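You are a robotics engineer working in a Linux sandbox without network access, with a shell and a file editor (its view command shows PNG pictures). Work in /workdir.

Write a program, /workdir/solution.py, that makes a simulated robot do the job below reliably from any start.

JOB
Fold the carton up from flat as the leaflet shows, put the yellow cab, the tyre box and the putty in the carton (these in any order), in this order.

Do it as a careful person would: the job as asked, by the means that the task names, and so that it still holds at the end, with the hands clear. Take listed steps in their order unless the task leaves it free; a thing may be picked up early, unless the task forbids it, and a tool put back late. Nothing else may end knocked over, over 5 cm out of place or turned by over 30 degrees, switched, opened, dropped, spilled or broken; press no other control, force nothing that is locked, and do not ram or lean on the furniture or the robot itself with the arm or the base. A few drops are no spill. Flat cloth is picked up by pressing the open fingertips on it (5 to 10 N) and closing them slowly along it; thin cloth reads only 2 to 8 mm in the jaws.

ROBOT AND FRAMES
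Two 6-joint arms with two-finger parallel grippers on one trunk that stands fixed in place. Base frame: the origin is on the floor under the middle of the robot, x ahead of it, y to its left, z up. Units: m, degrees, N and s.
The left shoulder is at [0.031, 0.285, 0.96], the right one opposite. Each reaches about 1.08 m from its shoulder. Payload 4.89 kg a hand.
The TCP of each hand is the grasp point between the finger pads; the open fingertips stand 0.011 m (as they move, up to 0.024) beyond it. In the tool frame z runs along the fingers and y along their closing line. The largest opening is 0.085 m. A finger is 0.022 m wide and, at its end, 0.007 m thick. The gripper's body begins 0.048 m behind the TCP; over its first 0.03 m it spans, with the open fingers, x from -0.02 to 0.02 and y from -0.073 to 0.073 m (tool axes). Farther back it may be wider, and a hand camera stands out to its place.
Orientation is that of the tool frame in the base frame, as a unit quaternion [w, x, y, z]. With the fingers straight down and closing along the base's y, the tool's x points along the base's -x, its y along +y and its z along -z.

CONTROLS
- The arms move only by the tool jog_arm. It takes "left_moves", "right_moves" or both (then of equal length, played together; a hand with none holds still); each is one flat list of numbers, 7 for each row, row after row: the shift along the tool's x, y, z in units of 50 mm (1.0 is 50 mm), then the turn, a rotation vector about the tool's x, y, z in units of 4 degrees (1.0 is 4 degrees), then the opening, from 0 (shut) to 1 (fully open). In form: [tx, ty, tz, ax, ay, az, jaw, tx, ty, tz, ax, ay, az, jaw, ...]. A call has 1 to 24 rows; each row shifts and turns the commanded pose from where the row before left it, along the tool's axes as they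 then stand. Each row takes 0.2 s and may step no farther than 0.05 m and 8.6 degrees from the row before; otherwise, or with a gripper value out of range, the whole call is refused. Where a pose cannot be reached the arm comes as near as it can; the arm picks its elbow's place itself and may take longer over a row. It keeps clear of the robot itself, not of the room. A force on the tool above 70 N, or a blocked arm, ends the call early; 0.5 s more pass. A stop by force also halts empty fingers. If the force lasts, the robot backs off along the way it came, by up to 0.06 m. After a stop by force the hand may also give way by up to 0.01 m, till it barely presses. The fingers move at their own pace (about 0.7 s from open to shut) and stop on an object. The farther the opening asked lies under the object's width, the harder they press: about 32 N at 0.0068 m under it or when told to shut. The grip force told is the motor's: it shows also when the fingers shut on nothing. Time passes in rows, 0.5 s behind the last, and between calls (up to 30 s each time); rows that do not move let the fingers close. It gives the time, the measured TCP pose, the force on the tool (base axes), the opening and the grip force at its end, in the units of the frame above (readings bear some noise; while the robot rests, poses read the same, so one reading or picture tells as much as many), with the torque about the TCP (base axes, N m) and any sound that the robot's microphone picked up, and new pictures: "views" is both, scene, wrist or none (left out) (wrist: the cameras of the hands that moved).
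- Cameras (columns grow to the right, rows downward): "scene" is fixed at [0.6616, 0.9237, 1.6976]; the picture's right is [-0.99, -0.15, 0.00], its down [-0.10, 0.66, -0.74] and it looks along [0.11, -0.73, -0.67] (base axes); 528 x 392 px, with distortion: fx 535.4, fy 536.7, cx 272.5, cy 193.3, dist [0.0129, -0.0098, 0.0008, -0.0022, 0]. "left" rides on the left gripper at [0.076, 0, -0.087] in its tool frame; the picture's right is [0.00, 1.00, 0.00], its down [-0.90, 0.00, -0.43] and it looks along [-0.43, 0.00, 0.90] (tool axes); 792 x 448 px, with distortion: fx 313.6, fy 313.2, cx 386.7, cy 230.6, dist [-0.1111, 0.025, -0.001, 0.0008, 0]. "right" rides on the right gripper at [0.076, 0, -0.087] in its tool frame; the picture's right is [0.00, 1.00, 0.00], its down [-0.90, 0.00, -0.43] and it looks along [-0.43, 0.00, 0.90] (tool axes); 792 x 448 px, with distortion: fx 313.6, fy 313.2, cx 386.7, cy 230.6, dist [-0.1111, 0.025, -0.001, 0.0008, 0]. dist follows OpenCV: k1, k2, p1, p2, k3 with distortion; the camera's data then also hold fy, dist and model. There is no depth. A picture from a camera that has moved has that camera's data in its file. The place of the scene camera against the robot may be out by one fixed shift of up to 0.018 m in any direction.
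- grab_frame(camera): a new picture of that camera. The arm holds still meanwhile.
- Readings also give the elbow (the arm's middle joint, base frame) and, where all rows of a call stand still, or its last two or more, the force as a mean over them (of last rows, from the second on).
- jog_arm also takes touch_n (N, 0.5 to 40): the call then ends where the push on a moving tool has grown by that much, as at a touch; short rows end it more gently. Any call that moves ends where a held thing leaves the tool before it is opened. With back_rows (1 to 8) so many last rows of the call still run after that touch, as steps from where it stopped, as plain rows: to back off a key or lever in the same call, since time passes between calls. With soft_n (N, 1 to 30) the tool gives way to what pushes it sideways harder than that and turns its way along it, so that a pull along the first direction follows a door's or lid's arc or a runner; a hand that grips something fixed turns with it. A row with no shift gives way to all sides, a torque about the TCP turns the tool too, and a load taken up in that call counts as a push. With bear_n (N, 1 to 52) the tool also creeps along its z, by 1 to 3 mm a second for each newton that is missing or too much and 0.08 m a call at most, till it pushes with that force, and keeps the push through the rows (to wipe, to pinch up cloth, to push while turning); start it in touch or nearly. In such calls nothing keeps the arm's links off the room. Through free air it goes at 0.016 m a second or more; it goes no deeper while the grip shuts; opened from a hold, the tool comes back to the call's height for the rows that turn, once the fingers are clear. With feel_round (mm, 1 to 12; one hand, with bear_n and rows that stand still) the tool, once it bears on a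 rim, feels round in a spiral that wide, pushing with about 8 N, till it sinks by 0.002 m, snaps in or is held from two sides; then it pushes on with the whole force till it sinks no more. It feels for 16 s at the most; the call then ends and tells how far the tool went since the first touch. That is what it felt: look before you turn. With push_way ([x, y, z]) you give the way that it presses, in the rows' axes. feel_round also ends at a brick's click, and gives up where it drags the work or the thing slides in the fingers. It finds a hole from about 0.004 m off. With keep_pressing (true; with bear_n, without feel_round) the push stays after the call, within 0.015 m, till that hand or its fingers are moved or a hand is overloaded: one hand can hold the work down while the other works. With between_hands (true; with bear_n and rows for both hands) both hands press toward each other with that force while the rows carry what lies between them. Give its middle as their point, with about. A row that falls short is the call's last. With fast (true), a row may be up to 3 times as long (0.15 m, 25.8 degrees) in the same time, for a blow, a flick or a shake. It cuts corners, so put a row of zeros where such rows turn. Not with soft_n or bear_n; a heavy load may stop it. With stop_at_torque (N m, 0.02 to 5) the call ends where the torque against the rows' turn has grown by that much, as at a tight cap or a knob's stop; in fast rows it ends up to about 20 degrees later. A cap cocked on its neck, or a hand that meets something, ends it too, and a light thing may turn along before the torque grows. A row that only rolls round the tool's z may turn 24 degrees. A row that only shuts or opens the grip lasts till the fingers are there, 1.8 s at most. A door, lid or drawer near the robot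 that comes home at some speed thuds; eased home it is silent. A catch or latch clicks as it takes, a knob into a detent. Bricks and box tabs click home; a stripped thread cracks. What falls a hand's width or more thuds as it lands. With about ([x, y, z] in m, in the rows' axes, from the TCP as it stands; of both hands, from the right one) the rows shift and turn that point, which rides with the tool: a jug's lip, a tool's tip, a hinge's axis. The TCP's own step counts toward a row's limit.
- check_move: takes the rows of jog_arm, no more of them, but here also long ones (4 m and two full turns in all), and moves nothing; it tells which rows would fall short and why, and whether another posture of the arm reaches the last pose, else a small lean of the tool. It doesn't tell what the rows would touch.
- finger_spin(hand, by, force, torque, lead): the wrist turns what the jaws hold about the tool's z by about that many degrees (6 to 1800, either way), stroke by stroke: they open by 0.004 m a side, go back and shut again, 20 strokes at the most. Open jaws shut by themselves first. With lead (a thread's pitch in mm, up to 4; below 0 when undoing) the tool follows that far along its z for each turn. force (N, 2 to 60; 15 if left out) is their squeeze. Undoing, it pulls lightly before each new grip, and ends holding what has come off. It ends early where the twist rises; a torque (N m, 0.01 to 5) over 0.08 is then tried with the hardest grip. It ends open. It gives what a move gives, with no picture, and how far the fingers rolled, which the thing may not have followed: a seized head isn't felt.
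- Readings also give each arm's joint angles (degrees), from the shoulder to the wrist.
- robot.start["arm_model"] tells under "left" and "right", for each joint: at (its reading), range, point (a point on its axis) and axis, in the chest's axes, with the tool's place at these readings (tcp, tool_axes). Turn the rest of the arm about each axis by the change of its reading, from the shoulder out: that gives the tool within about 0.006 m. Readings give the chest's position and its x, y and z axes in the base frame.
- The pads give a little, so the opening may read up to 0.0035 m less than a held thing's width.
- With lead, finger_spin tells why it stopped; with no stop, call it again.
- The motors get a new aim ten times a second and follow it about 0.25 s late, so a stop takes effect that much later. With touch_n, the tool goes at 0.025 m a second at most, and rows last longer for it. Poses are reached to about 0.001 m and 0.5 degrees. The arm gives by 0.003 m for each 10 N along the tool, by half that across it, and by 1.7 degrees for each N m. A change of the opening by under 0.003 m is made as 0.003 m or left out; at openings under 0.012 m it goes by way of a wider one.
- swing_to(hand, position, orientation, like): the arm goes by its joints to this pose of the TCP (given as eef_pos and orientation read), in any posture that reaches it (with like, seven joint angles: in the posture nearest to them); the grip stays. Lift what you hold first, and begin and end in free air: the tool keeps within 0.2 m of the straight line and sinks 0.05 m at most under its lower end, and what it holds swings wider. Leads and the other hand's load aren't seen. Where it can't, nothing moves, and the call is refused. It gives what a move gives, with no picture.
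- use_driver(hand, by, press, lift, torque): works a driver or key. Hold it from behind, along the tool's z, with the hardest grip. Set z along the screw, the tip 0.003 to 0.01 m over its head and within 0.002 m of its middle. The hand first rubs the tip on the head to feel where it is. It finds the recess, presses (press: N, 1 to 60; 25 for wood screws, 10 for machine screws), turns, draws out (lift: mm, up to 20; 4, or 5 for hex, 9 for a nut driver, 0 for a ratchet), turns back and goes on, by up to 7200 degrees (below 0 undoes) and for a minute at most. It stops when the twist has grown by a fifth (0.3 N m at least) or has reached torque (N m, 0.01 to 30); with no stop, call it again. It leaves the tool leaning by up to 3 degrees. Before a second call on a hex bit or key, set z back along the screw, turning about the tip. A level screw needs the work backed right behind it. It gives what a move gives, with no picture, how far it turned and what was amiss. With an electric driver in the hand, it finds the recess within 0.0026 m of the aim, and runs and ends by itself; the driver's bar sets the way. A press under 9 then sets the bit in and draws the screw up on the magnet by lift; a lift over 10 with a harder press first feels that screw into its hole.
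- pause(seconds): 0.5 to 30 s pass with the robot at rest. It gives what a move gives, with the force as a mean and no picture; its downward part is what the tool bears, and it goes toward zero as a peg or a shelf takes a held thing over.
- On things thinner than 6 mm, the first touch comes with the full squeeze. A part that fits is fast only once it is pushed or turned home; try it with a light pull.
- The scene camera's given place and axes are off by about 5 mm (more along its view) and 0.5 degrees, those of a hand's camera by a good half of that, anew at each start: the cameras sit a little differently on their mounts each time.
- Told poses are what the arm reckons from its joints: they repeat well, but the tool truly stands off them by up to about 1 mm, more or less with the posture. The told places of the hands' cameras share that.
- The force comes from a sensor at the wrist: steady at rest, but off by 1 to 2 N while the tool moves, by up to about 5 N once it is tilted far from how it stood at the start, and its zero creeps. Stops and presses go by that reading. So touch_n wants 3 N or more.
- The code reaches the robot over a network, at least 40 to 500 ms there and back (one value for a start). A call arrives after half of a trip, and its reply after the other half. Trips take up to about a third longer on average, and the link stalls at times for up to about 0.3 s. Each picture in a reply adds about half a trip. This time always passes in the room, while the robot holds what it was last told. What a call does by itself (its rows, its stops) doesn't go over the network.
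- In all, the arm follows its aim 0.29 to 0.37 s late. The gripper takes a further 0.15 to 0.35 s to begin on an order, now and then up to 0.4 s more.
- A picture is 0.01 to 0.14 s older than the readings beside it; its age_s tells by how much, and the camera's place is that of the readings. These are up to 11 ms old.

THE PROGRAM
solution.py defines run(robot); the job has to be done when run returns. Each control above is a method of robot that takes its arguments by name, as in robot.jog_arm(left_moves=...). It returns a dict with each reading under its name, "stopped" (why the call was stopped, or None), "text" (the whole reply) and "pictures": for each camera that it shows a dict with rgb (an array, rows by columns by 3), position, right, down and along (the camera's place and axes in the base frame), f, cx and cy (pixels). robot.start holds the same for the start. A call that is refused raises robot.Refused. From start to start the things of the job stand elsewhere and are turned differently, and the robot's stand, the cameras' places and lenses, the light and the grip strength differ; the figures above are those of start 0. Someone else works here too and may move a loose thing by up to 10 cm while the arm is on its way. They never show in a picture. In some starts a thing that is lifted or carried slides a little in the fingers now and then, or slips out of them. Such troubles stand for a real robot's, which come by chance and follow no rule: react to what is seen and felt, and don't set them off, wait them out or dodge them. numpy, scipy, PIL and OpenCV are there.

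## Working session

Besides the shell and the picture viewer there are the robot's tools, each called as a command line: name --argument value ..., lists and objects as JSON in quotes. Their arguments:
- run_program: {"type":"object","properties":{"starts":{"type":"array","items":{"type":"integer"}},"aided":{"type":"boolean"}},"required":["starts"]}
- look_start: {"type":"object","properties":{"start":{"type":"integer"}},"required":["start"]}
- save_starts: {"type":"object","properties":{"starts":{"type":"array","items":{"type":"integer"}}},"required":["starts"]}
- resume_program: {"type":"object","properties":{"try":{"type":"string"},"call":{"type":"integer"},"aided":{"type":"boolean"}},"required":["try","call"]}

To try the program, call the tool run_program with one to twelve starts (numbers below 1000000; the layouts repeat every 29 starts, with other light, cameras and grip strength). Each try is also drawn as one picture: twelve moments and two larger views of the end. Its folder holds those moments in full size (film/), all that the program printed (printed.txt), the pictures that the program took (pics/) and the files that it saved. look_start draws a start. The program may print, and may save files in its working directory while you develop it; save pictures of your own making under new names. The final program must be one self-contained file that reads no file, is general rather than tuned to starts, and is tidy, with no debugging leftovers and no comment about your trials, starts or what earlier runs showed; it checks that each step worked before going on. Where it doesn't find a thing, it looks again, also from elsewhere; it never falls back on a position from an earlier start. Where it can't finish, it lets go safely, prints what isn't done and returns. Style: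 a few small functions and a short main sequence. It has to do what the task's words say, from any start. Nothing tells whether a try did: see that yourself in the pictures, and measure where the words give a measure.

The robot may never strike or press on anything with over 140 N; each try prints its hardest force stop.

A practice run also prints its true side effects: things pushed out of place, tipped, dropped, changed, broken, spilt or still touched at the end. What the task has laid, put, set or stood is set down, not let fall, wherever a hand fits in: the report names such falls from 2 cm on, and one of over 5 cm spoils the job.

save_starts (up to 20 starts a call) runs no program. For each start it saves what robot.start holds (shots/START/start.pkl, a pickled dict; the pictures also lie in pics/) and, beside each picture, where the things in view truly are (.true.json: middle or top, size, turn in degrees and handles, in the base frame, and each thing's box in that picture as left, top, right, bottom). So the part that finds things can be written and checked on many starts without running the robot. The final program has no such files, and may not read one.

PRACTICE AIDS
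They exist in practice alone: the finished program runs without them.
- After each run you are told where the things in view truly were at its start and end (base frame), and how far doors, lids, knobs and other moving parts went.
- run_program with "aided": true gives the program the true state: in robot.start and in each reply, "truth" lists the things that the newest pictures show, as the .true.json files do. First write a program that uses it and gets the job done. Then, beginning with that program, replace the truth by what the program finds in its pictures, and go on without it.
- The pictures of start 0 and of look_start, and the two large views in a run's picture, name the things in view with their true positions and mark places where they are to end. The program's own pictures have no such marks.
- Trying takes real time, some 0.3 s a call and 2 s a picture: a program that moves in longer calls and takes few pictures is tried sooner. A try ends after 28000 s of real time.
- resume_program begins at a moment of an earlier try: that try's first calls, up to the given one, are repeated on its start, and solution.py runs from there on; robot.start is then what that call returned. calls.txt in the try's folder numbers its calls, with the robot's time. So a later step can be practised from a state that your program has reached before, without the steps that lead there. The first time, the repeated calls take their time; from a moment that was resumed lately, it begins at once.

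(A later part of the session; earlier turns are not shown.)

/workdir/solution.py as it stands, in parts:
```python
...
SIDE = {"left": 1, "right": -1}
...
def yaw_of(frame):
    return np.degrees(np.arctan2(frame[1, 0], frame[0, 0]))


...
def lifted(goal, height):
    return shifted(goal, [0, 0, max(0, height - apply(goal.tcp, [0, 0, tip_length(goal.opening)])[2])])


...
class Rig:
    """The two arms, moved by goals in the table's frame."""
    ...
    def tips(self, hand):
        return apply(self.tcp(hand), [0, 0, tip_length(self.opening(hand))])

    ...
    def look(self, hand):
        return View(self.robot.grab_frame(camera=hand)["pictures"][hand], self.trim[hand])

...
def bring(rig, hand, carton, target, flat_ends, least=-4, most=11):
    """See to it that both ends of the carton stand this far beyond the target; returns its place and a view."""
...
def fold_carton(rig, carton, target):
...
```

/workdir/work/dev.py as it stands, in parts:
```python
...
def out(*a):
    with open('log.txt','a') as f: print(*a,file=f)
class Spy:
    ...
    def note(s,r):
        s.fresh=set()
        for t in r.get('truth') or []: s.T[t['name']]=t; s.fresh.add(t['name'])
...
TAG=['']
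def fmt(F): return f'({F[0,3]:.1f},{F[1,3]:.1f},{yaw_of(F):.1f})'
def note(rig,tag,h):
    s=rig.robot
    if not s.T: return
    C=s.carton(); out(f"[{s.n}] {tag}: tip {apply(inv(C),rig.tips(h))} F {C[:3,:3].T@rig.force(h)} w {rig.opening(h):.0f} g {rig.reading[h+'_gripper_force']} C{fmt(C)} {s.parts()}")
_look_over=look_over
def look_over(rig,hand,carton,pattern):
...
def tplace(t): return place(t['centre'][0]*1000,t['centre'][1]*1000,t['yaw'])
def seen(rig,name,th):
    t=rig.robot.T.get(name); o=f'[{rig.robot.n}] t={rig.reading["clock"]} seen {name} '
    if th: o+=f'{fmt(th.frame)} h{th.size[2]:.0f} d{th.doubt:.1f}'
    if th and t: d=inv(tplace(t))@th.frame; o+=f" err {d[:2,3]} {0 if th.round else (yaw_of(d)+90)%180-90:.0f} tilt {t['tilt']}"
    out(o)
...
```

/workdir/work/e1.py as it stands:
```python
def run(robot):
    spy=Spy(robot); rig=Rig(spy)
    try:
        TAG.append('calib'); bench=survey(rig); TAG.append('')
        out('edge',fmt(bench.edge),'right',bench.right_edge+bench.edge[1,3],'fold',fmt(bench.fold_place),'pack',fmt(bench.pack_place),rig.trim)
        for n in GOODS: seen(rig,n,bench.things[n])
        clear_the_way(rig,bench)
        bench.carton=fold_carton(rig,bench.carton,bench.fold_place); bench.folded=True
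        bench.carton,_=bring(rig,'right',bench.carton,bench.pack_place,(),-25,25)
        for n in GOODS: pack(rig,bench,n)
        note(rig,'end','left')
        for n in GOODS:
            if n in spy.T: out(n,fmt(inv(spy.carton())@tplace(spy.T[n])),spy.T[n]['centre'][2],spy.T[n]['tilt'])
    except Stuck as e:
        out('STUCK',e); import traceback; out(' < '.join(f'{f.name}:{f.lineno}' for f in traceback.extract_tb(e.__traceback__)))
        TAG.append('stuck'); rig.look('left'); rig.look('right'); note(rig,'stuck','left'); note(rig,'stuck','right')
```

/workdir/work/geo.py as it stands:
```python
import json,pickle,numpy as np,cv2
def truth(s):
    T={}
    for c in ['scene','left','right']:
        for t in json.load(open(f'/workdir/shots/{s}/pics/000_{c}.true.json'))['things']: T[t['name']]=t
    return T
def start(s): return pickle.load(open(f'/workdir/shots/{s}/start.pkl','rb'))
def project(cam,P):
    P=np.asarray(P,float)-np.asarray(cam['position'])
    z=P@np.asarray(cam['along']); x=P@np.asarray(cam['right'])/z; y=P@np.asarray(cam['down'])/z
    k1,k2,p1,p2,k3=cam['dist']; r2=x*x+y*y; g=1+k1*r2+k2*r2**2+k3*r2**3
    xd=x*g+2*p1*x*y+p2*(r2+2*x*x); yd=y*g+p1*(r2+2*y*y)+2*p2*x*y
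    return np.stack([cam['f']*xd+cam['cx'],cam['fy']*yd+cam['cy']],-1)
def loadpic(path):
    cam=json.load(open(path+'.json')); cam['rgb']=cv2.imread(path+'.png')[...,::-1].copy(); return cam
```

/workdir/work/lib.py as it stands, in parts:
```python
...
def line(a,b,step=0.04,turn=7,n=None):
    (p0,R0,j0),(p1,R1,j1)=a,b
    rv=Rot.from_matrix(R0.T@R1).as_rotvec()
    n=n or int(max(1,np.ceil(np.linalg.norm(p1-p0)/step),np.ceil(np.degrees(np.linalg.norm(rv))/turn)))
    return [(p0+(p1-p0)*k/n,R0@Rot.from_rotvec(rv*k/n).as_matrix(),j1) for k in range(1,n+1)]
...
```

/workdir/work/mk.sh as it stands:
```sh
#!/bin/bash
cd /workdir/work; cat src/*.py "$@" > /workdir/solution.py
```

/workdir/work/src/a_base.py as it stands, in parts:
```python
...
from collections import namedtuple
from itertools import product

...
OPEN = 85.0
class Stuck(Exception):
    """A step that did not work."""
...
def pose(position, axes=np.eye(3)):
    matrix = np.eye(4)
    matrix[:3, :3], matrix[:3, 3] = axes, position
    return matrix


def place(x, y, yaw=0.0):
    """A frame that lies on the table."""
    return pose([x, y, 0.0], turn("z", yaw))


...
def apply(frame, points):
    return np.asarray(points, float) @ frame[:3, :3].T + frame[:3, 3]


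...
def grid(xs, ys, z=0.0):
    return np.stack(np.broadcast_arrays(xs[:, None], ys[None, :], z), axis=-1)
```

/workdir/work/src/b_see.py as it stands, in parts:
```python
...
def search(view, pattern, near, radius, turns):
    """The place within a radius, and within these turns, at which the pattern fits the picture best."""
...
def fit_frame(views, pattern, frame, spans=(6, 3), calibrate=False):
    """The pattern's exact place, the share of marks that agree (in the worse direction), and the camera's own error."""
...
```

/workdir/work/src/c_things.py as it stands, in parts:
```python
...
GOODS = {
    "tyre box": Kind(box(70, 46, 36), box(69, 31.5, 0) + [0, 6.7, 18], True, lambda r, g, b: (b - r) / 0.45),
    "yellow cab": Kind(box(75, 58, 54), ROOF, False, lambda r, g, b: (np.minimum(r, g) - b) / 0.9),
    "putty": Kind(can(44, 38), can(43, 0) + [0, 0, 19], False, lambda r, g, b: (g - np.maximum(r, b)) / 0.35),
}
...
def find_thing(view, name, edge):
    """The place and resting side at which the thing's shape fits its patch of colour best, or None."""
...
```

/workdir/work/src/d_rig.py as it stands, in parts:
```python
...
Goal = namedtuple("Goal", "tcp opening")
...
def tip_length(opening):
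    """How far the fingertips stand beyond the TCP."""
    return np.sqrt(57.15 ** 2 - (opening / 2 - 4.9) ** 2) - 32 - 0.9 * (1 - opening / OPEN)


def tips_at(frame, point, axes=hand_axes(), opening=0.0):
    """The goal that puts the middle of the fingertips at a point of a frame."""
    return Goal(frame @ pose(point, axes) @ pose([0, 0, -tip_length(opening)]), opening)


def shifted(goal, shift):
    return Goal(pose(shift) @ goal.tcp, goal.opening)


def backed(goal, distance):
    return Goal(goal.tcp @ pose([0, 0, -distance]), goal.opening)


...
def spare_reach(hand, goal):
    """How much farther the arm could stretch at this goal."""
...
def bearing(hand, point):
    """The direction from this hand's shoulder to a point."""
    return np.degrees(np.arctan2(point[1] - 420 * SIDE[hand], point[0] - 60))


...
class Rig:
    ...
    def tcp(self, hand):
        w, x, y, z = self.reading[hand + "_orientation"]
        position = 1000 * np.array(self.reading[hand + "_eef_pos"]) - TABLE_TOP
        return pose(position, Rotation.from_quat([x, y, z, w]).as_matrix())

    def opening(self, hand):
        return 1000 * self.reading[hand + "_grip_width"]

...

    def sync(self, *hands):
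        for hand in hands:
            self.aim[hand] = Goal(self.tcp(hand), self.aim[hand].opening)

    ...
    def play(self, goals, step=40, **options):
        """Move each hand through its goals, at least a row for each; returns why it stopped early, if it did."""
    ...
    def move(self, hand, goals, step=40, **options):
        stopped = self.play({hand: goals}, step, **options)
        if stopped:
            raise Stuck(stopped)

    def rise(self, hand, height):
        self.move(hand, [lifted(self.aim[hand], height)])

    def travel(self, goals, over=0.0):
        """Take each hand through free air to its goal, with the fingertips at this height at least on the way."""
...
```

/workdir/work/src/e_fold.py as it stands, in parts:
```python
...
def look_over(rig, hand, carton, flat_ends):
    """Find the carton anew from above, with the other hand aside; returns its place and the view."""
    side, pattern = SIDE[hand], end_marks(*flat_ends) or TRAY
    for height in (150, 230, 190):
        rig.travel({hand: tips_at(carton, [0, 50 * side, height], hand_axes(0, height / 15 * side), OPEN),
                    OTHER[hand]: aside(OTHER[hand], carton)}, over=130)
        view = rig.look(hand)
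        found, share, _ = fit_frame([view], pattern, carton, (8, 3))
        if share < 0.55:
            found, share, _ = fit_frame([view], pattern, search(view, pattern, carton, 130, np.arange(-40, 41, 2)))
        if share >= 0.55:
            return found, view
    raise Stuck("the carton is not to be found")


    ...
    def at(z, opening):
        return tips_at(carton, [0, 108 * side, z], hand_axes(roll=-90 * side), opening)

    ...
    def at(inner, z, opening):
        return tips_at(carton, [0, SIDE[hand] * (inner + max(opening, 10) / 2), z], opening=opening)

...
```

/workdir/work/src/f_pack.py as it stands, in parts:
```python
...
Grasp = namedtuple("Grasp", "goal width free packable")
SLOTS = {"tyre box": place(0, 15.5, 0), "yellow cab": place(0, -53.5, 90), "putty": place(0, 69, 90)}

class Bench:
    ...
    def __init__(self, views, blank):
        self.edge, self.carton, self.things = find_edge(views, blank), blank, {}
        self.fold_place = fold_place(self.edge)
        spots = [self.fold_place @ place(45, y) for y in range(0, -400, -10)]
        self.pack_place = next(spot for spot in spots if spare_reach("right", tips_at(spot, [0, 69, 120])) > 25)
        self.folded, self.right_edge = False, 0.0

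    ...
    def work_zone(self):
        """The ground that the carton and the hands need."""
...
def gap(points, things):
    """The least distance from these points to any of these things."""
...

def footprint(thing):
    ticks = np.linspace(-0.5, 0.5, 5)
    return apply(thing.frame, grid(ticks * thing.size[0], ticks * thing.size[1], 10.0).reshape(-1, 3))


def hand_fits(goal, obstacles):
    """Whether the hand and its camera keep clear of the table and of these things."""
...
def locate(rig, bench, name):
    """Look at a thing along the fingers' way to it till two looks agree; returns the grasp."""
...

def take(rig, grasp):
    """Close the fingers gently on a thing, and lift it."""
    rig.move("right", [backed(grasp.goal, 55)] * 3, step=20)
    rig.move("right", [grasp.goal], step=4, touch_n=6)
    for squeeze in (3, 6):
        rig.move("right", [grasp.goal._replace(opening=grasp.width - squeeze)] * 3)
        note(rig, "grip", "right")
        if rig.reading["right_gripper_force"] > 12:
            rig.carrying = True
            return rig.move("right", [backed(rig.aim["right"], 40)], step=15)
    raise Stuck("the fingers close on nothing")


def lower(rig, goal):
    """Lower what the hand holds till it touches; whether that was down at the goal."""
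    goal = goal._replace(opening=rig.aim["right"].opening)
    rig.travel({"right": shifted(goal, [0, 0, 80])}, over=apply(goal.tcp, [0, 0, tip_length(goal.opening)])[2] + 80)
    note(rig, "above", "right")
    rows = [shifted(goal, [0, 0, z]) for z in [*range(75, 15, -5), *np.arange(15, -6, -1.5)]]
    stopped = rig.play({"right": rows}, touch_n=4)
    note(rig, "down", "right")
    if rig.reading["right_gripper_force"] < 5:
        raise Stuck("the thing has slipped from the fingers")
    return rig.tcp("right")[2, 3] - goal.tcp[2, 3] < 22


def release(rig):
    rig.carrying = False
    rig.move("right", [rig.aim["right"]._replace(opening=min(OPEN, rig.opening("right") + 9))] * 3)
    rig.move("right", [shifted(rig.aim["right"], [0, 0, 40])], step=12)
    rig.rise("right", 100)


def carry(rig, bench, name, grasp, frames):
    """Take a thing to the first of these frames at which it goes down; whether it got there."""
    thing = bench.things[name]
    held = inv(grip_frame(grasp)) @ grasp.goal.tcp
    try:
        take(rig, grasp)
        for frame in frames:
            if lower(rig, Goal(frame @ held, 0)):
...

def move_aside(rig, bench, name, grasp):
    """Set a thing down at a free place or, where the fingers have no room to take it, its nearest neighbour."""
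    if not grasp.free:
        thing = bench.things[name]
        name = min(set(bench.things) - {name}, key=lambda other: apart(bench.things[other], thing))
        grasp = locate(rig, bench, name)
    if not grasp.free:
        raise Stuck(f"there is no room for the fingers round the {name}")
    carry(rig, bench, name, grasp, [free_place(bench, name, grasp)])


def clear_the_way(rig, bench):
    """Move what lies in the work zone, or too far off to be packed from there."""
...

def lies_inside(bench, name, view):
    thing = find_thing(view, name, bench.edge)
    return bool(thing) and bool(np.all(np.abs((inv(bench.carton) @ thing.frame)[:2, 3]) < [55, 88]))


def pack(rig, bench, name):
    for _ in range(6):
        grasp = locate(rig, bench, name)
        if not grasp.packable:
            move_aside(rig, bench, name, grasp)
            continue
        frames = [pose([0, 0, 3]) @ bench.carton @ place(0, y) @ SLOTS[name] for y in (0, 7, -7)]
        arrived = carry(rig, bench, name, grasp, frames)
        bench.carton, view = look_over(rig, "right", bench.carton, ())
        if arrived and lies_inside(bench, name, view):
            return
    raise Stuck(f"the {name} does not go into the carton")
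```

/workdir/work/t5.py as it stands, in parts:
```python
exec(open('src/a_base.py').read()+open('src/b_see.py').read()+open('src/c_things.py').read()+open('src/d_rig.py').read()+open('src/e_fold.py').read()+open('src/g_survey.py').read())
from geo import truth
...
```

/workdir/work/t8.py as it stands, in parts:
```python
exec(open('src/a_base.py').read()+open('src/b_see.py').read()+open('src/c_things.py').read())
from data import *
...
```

```bash
cd /workdir/work; python - <<'EOF'
p='src/e_fold.py'; s=open(p).read()
s=s.replace('''        found, share, _ = fit_frame([view], pattern, carton, (8, 3))
        if share < 0.55:
            found, share, _ = fit_frame([view], pattern, search(view, pattern, carton, 130, np.arange(-40, 41, 2)))
        if share >= 0.55:
''','''        found, share, _ = fit_frame([view], pattern, search(view, pattern, carton, 130, np.arange(-40, 41, 2)))
        if share >= 0.5:
''')
s=s.replace('''    for _ in range(6):
        carton, view = look_over(rig, hand, carton, flat_ends)''','''    for _ in range(12):
        carton, view = look_over(rig, hand, carton, flat_ends)''')
open(p,'w').write(s)

p='src/f_pack.py'; s=open(p).read()
s=s.replace('''SLOTS = {"tyre box": place(0, 15.5, 0), "yellow cab": place(0, -53.5, 90), "putty": place(0, 69, 90)}''',
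'''SLOTS = {"tyre box": (15.5, 0), "yellow cab": (-53.5, 90), "putty": (69, 90)}  # Y and turn of the hand in the carton''')
s=s.replace('''def footprint(thing):
    ticks = np.linspace(-0.5, 0.5, 5)
    return apply(thing.frame, grid(ticks * thing.size[0], ticks * thing.size[1], 10.0).reshape(-1, 3))
''','''def footprint(thing):
    ticks = np.linspace(-0.5, 0.5, 19)
    points = grid(ticks * thing.size[0], ticks * thing.size[1], 10.0).reshape(-1, 3)
    return apply(thing.frame, points[norm(points[:, :2], axis=1) <= thing.size[0] / 2] if thing.round else points)
''')
old=s[s.index("def take("):s.index("def move_aside(")]
new='''def take(rig, grasp):
    """Close the fingers gently on a thing, and lift it."""
    rig.move("right", [backed(grasp.goal, 55)] * 3, step=20)
    rig.move("right", [grasp.goal], step=4, touch_n=6)
    for squeeze in (3, 6):
        rig.move("right", [grasp.goal._replace(opening=grasp.width - squeeze)] * 3)
        note(rig, "grip", "right")
        if rig.grips("right"):
            rig.carrying = True
            return rig.move("right", [backed(rig.aim["right"], 40)], step=15)
    raise Stuck("the fingers close on nothing")


def lower(rig, goal):
    """Lower what the hand holds till it touches; whether that was down at the goal."""
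    goal = goal._replace(opening=rig.aim["right"].opening)
    rig.travel({"right": shifted(goal, [0, 0, 80])}, over=apply(goal.tcp, [0, 0, tip_length(goal.opening)])[2] + 80)
    note(rig, "above", "right")
    rig.play({"right": [shifted(goal, [0, 0, z]) for z in [*range(75, 15, -5), *np.arange(15, -6, -1.5)]]}, touch_n=4)
    note(rig, "down", "right")
    if not rig.grips("right"):
        raise Stuck("the thing has slipped from the fingers")
    return rig.tcp("right")[2, 3] - goal.tcp[2, 3] < 22


def release(rig):
    rig.carrying = False
    rig.move("right", [rig.aim["right"]._replace(opening=min(OPEN, rig.opening("right") + 9))] * 3)
    rig.move("right", [shifted(rig.aim["right"], [0, 0, 40])], step=12)
    rig.rise("right", 100)


def carry(rig, bench, name, grasp, frames):
    """Take a thing to the first of these frames at which it goes down, else back; whether it got there."""
    thing, to_grip, arrived = bench.things[name], inv(grip_frame(grasp.goal.tcp)), False
    try:
        take(rig, grasp)
        arrived = any(lower(rig, Goal(frame @ to_grip @ grasp.goal.tcp, 0)) for frame in frames)
    except Stuck as trouble:
        note(rig, f"TROUBLE {trouble}", "right")
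    if rig.carrying and rig.grips("right") and not arrived:
        with suppress(Stuck):
            lower(rig, grasp.goal)
    bench.things[name] = thing._replace(frame=grip_frame(rig.tcp("right")) @ to_grip @ thing.frame)
    release(rig)
    return arrived


def grip_frame(tcp):
    """The frame on the table under the fingertips, with its Y along their closing line."""
    return place(*apply(tcp, [0, 0, 21])[:2], np.degrees(np.arctan2(-tcp[0, 1], tcp[1, 1])))


def set_at(bench, name, grasp, frame):
    """The ground that a thing would take up at a frame, and the goal at which the hand would let go of it."""
    thing, shift = bench.things[name], frame @ inv(grip_frame(grasp.goal.tcp))
    return footprint(thing._replace(frame=shift @ thing.frame)), Goal(shift @ grasp.goal.tcp, grasp.width + 10)


def free_place(bench, name, grasp):
    """A frame near the arm, out of the work zone and away from the other things, to set a thing down at."""
    obstacles, zone, options = bench.obstacles(name), bench.work_zone(), []
    for x, y in product(range(60, 261, 20), np.arange(bench.right_edge + 60, 0, 20)):
        spot = apply(bench.edge, [x, y, 0])
        frame = place(*spot[:2], bearing("right", spot))
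        ground, goal = set_at(bench, name, grasp, frame)
        if spare_reach("right", tips_at(frame, [0, 0, 130])) > 20 and gap(ground, zone) > 15:
            cost = norm((frame - bench.things[name].frame)[:2, 3]) / 10 - min(gap(ground, obstacles), 70)
            options.append((cost, frame, goal._replace(opening=grasp.goal.opening)))
    for _, frame, goal in sorted(options, key=lambda option: option[0]):
        if hand_fits(goal, obstacles):
            return frame
    raise Stuck(f"there is no room to set the {name} down")


def slots(bench, name, grasp):
    """Free frames on the carton's floor to set a thing down at, from its own slot outward."""
    (own_y, own_yaw), obstacles = SLOTS[name], bench.obstacles(name)
    offsets = product(range(-35, 36, 7), range(-147, 148, 7), (0, 90))
    for x, y, yaw in sorted(offsets, key=lambda offset: np.abs(offset) @ [2, 1, 0.3]):
        frame = pose([0, 0, 3]) @ bench.carton @ place(x, own_y + y, abs(own_yaw - yaw))
        ground, goal = set_at(bench, name, grasp, frame)
        within = np.all(np.abs(apply(inv(bench.carton), ground)[:, :2]) < [64, 99])
        if within and gap(ground, obstacles) > 0.5 and hand_fits(goal, obstacles):
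            yield frame


'''
s=s.replace(old,new)
old=s[s.index("def lies_inside("):]
new='''def inside(bench, thing):
    return bool(thing) and bool(np.all(np.abs((inv(bench.carton) @ thing.frame)[:2, 3]) < [55, 88]))


def pack(rig, bench, name):
    """One try at setting a thing down in the carton; whether it is to stay as it lies now."""
    grasp = locate(rig, bench, name)
    if grasp.packable:
        return carry(rig, bench, name, grasp, islice(slots(bench, name, grasp), 4))
    if not grasp.free and inside(bench, bench.things[name]):
        return True
    move_aside(rig, bench, name, grasp)
    return False


def pack_goods(rig, bench):
    """Pack the goods till one look shows them all in the carton."""
    tries = {name: [] for name in GOODS}
    while True:
        bench.carton, view = look_over(rig, "right", bench.carton, ())
        missing = [name for name in GOODS if tries[name][-1:] != [True] or not inside(bench, find_thing(view, name, bench.edge))]
        hopeful = [name for name in missing if len(tries[name]) < 6]
        if not missing:
            return
        if not hopeful:
            raise Stuck("not in the carton: " + ", ".join(missing))
        tries[hopeful[0]].append(pack(rig, bench, hopeful[0]))
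'''
s=s.replace(old,new)
open(p,'w').write(s)

p='src/d_rig.py'; s=open(p).read()
s=s.replace('''    def sync(self, *hands):''','''    def grips(self, hand):
        return self.reading[hand + "_gripper_force"] > 6

    def sync(self, *hands):''')
open(p,'w').write(s)
p='src/a_base.py'; s=open(p).read()
s=s.replace('''from itertools import product''','''from contextlib import suppress
from itertools import islice, product''')
open(p,'w').write(s)
EOF
cat t7.py
```

```text
import glob
exec(''.join(open(f).read() for f in sorted(glob.glob('src/*.py'))))
from geo import truth
import time
def fmt(F): return f'({F[0,3]:.0f},{F[1,3]:.0f},{yaw_of(F):.0f})'
EX={s:600 for s in range(29)}; EX.update({s:650 for s in (4,11,15,16,18,21,22,24,25)}); EX.update({s:700 for s in (10,23)}); EX[6]=610
for s in range(29):
    T=truth(s); c=T['carton']; C=place(c['centre'][0]*1000,c['centre'][1]*1000,c['yaw']%180-90)
    e=place(EX[s],C[1,3],0) if s!=28 else place(*C[:2,3],-45)@place(-190,0)
    find_edge=lambda v,b:e
    B=Bench([],C); B.things={n:Thing(place(T[n]['centre'][0]*1000,T[n]['centre'][1]*1000,T[n]['yaw']),np.ptp(GOODS[n].shape,axis=0),n=='putty') for n in GOODS}
    B.right_edge=min((inv(e)@t.frame)[1,3] for t in B.things.values())-130
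    o=f'{s} fold {fmt(B.fold_place)} pack {fmt(B.pack_place)}'; t0=time.time()
    for n in sorted(GOODS,key=lambda n:norm(B.things[n].frame[:2,3])):
        g=best_grasp(B,n); tilt=np.degrees(np.arccos(-g.goal.tcp[2,2])); gp=gap(footprint(B.things[n]),B.work_zone())
        if gp<=8 or tilt>13 or not g.packable:
            o+=f' | {n[:3]} gap {gp:.0f} tilt {tilt:.0f} w {g.width:.0f}/{g.goal.opening:.0f} free {g.free}'
            try:
                F=free_place(B,n,g); th=B.things[n]; B.things[n]=th._replace(frame=F@inv(grip_frame(g))@th.frame); o+=f' -> {fmt(F)} {gap(footprint(B.things[n]),B.obstacles(n)):.0f}'
            except Stuck as x: o+=' NOROOM'
    B.folded=True; B.carton=B.pack_place
    for n in GOODS:
        g=best_grasp(B,n)
        if not g.packable: o+=f' || {n} unpackable'
        G=Goal(pose([0,0,3])@B.carton@SLOTS[n]@inv(grip_frame(g))@g.goal.tcp,g.width+9); B.things[n]=B.things[n]._replace(frame=B.carton@SLOTS[n])
        if not hand_fits(G,B.obstacles(n)): o+=f' || {n} tight'
    print(o,round(time.time()-t0,1))
```

```bash
cd /workdir/work; python - <<'EOF'
p='src/f_pack.py'; s=open(p).read()
s=s.replace('''    try:
        take(rig, grasp)
        arrived = any(lower(rig, Goal(frame @ to_grip @ grasp.goal.tcp, 0)) for frame in frames)
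    except Stuck as trouble:
        note(rig, f"TROUBLE {trouble}", "right")
''','''    with suppress(Stuck):
        take(rig, grasp)
        arrived = any(lower(rig, Goal(frame @ to_grip @ grasp.goal.tcp, 0)) for frame in frames)
''')
open(p,'w').write(s)

p='src/g_survey.py'; s=open(p).read()
s+='''

def withdraw(rig):
    """Set down what is held, and draw both hands back along their fingers and up."""
    rig.sync(*SIDE)
    if rig.carrying and rig.grips("right"):
        rig.play({"right": [shifted(rig.aim["right"], [0, 0, -rig.tips("right")[2]])]}, step=3, touch_n=4)
        release(rig)
    rig.carrying = False
    rig.play({hand: [backed(rig.aim[hand], 40)] for hand in SIDE}, step=8)
    rig.play({hand: [lifted(rig.aim[hand], 150)] for hand in SIDE})


def run(robot):
    rig, left_to_do = Rig(robot), "folding the carton and packing it"
    try:
        bench = survey(rig)
        clear_the_way(rig, bench)
        bench.carton = fold_carton(rig, bench.carton, bench.fold_place)
        bench.folded, left_to_do = True, "packing the carton"
        bench.carton, _ = bring(rig, "right", bench.carton, bench.pack_place, (), -25, 25)
        pack_goods(rig, bench)
        print("The carton is folded, and the cab, the tyre box and the putty are in it.")
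    except (Stuck, robot.Refused) as trouble:
        print(f"Not done: {left_to_do} ({trouble}).")
    with suppress(Stuck, robot.Refused):
        withdraw(rig)
'''
open(p,'w').write(s)

s=open('dev.py').read()
a=s.index("def note(rig,tag,h):"); b=s.index("_look_over=look_over")
s=s[:a]+s[b:]
s+='''import traceback
RIG=[]
def _stuck_init(self,msg):
    Exception.__init__(self,msg)
    out('!! STUCK',msg[:100],' < '.join(f'{f.name}:{f.lineno}' for f in traceback.extract_stack()[-6:-1]))
    if RIG:
        for h in SIDE: note(RIG[0],'TROUBLE '+h,h)
Stuck.__init__=_stuck_init
_survey=survey
def survey(rig):
    RIG[:]=[rig]; TAG.append('calib'); bench=_survey(rig); TAG.append('')
    out('edge',fmt(bench.edge),'right',round(bench.right_edge+bench.edge[1,3]),'fold',fmt(bench.fold_place),'pack',fmt(bench.pack_place),rig.trim)
    for n in GOODS: seen(rig,n,bench.things[n])
    return bench
_carry=carry
def carry(rig,bench,name,grasp,frames):
    r=_carry(rig,bench,name,grasp,frames); out(f'[{rig.robot.n}] carried {name} w{grasp.width:.0f} {r} to',fmt(bench.things[name].frame),'in carton',fmt(inv(bench.carton)@bench.things[name].frame)); return r
'''
open('dev.py','w').write(s)
open('e1.py','w').write('''_run=run
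def run(robot):
    spy=Spy(robot); _run(spy); rig=RIG[0]
    TAG.append('end'); rig.look('left'); rig.look('right'); note(rig,'end','left')
    for n in GOODS:
        if n in spy.T: out('FINAL',n,fmt(inv(spy.carton())@tplace(spy.T[n])),spy.T[n]['centre'][2],spy.T[n]['tilt'])
''')
EOF
cat > final.sh <<'EOF'
#!/bin/bash
cd /workdir/work; cat src/*.py | grep -vE '^\s*(note|seen)\(rig' > /workdir/solution.py
EOF
chmod +x final.sh
python - <<'EOF'
s=open('/workdir/work/t7.py').read()
s=s.replace("inv(grip_frame(g))@th","inv(grip_frame(g.goal.tcp))@th")
a=s.index("        G=Goal(pose([0,0,3])"); b=s.index("    print(o,round")
s=s[:a]+"""        S=list(islice(slots(B,n,g),4)); o+=' # '+' '.join(fmt(inv(B.carton)@f) for f in S) if s<2 or len(S)<4 else ''
        B.things[n]=B.things[n]._replace(frame=place(*S[0][:2,3],yaw_of(S[0]))@inv(grip_frame(g.goal.tcp))@B.things[n].frame)
"""+s[b:]
open('/workdir/work/t7.py','w').write(s)
EOF
python t7.py | cut -c1-330
```

```text
0 fold (642,212,0) pack (687,132,0) | yel gap 132 tilt 3 w 75/85 free True -> (660,-317,10) 67 # (0,16,0) (0,8,0) (0,22,0) (-7,16,0) # (0,-54,90) (0,-60,90) (0,-46,90) (-7,-54,90) # (0,69,90) (0,62,90) (0,76,90) 0.7
1 fold (642,212,0) pack (687,132,0) # (0,16,0) (0,8,0) (0,22,0) (-7,16,0) # (0,-54,90) (0,-60,90) (0,-46,90) (-7,-54,90) # (0,69,90) (0,62,90) (0,76,90) 0.5
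2 fold (642,211,0) pack (687,131,0) | put gap 68 tilt 18 w 44/64 free True -> (840,-235,13) 61 # (0,69,90) (0,62,90) (0,76,90) 0.6
3 fold (642,212,0) pack (687,132,0) # (0,69,90) (0,62,90) (0,76,90) 0.5
4 fold (692,215,0) pack (737,75,0) # (0,69,90) (0,62,90) (0,76,90) 0.5
5 fold (642,211,0) pack (687,131,0) # (0,-54,90) (0,-60,90) (0,-46,90) # (0,69,90) (0,62,90) (0,76,90) 0.7
6 fold (652,211,0) pack (697,121,0) # (0,69,90) (0,62,90) (0,76,90) 0.5
7 fold (642,211,0) pack (687,131,0) # (0,69,90) (0,62,90) (0,76,90) 0.5
8 fold (642,215,0) pack (687,125,0) | tyr gap 3 tilt 0 w 46/66 free True -> (720,-104,26) 88 # (0,69,90) (0,62,90) (0,76,90) 0.7
9 fold (642,215,0) pack (687,125,0) # (0,69,90) (0,62,90) (0,76,90) 0.5
10 fold (742,162,0) pack (787,12,0) | tyr gap 6 tilt 0 w 46/66 free True -> (900,-137,19) 90 | yel gap 32 tilt 45 w 75/85 free True -> (780,-197,17) 72 # (0,69,90) (0,62,90) (0,76,90) 0.7
11 fold (692,214,0) pack (737,74,0) # (0,69,90) (0,62,90) (0,76,90) 0.5
12 fold (642,215,0) pack (687,125,0) # (0,69,90) (0,62,90) (0,76,90) 0.5
13 fold (642,214,0) pack (687,124,0) | yel gap 0 tilt 0 w 58/78 free True -> (680,-118,26) 82 | put gap 276 tilt 18 w 44/64 free True -> (860,-278,10) 72 # (0,69,90) (0,62,90) (0,76,90) 0.8
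14 fold (642,211,0) pack (687,131,0) | put gap 0 tilt 0 w 44/64 free True -> (720,-74,28) 154 | yel gap 49 tilt 30 w 58/78 free True -> (860,-54,25) 76 # (0,69,90) (0,62,90) (0,76,90) 0.8
15 fold (692,213,0) pack (737,73,0) # (0,69,90) (0,62,90) (0,76,90) 0.5
16 fold (692,211,0) pack (737,71,0) # (0,69,90) (0,62,90) (0,76,90) 0.5
17 fold (642,215,0) pack (687,125,0) # (0,69,90) (0,62,90) (0,76,90) 0.5
18 fold (692,211,0) pack (737,71,0) # (0,69,90) (0,62,90) (0,76,90) 0.5
19 fold (642,214,0) pack (687,124,0) # (0,-54,90) (0,-60,90) (0,-46,90) # (0,69,90) (0,62,90) (0,76,90) 0.7
20 fold (642,213,0) pack (687,133,0) # (0,69,90) (0,62,90) (0,76,90) 0.5
21 fold (692,213,0) pack (737,73,0) | put gap 176 tilt 27 w 44/64 free True -> (850,-18,27) 68 # (0,69,90) (0,62,90) (0,76,90) 0.6
22 fold (692,213,0) pack (737,73,0) | put gap 0 tilt 0 w 44/64 free True -> (730,-107,25) 163 | yel gap 43 tilt 18 w 58/78 free True -> (870,-67,24) 80 | tyr gap 174 tilt 27 w 46/66 free True -> (910,-187,15) 69 # (0,69,90) (0,62,90) (0,76,90) 0.9
23 fold (742,164,0) pack (787,4,0) | tyr gap 85 tilt 27 w 46/66 free True -> (940,-357,4) 33 # (0,69,90) (0,62,90) (0,76,90) 0.6
24 fold (692,214,0) pack (737,74,0) | put gap 0 tilt 0 w 44/64 free True -> (850,-20,27) 147 # (0,69,90) (0,62,90) (0,76,90) 0.6
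25 fold (692,214,0) pack (737,74,0) | put gap 0 tilt 0 w 44/64 free True -> (810,-285,10) 72 # (0,-54,90) (0,-60,90) (0,-46,90) # (0,69,90) (0,62,90) (0,76,90) 0.8
26 fold (642,213,0) pack (687,133,0) # (0,-54,90) (0,-60,90) (0,-46,90) # (0,69,90) (0,62,90) (0,76,90) 0.7
27 fold (642,214,0) pack (687,124,0) | yel gap 118 tilt 18 w 58/78 free True -> (800,-289,10) 70 # (0,69,90) (0,62,90) (0,76,90) 0.7
28 fold (632,214,-45) pack (636,154,-45) | yel gap 0 tilt 0 w 58/78 free True -> (548,-65,36) 75 | put gap 0 tilt 0 w 44/64 free True -> (661,-65,31) 43 # (0,69,90) (-0,62,90) (-0,76,90) 0.8/workdir/work/t7.py:15: RuntimeWarning: invalid value encountered in arccos
  g=best_grasp(B,n); tilt=np.degrees(np.arccos(-g.goal.tcp[2,2])); gp=gap(footprint(B.things[n]),B.work_zone())
```

```bash
cd /workdir/work; ./mk.sh dev.py e1.py; python -c "
import ast;ast.parse(open('/workdir/solution.py').read())"; python -m pyflakes /workdir/solution.py 2>&1 | head
```

```text
python3.13: No module named pyflakes
```

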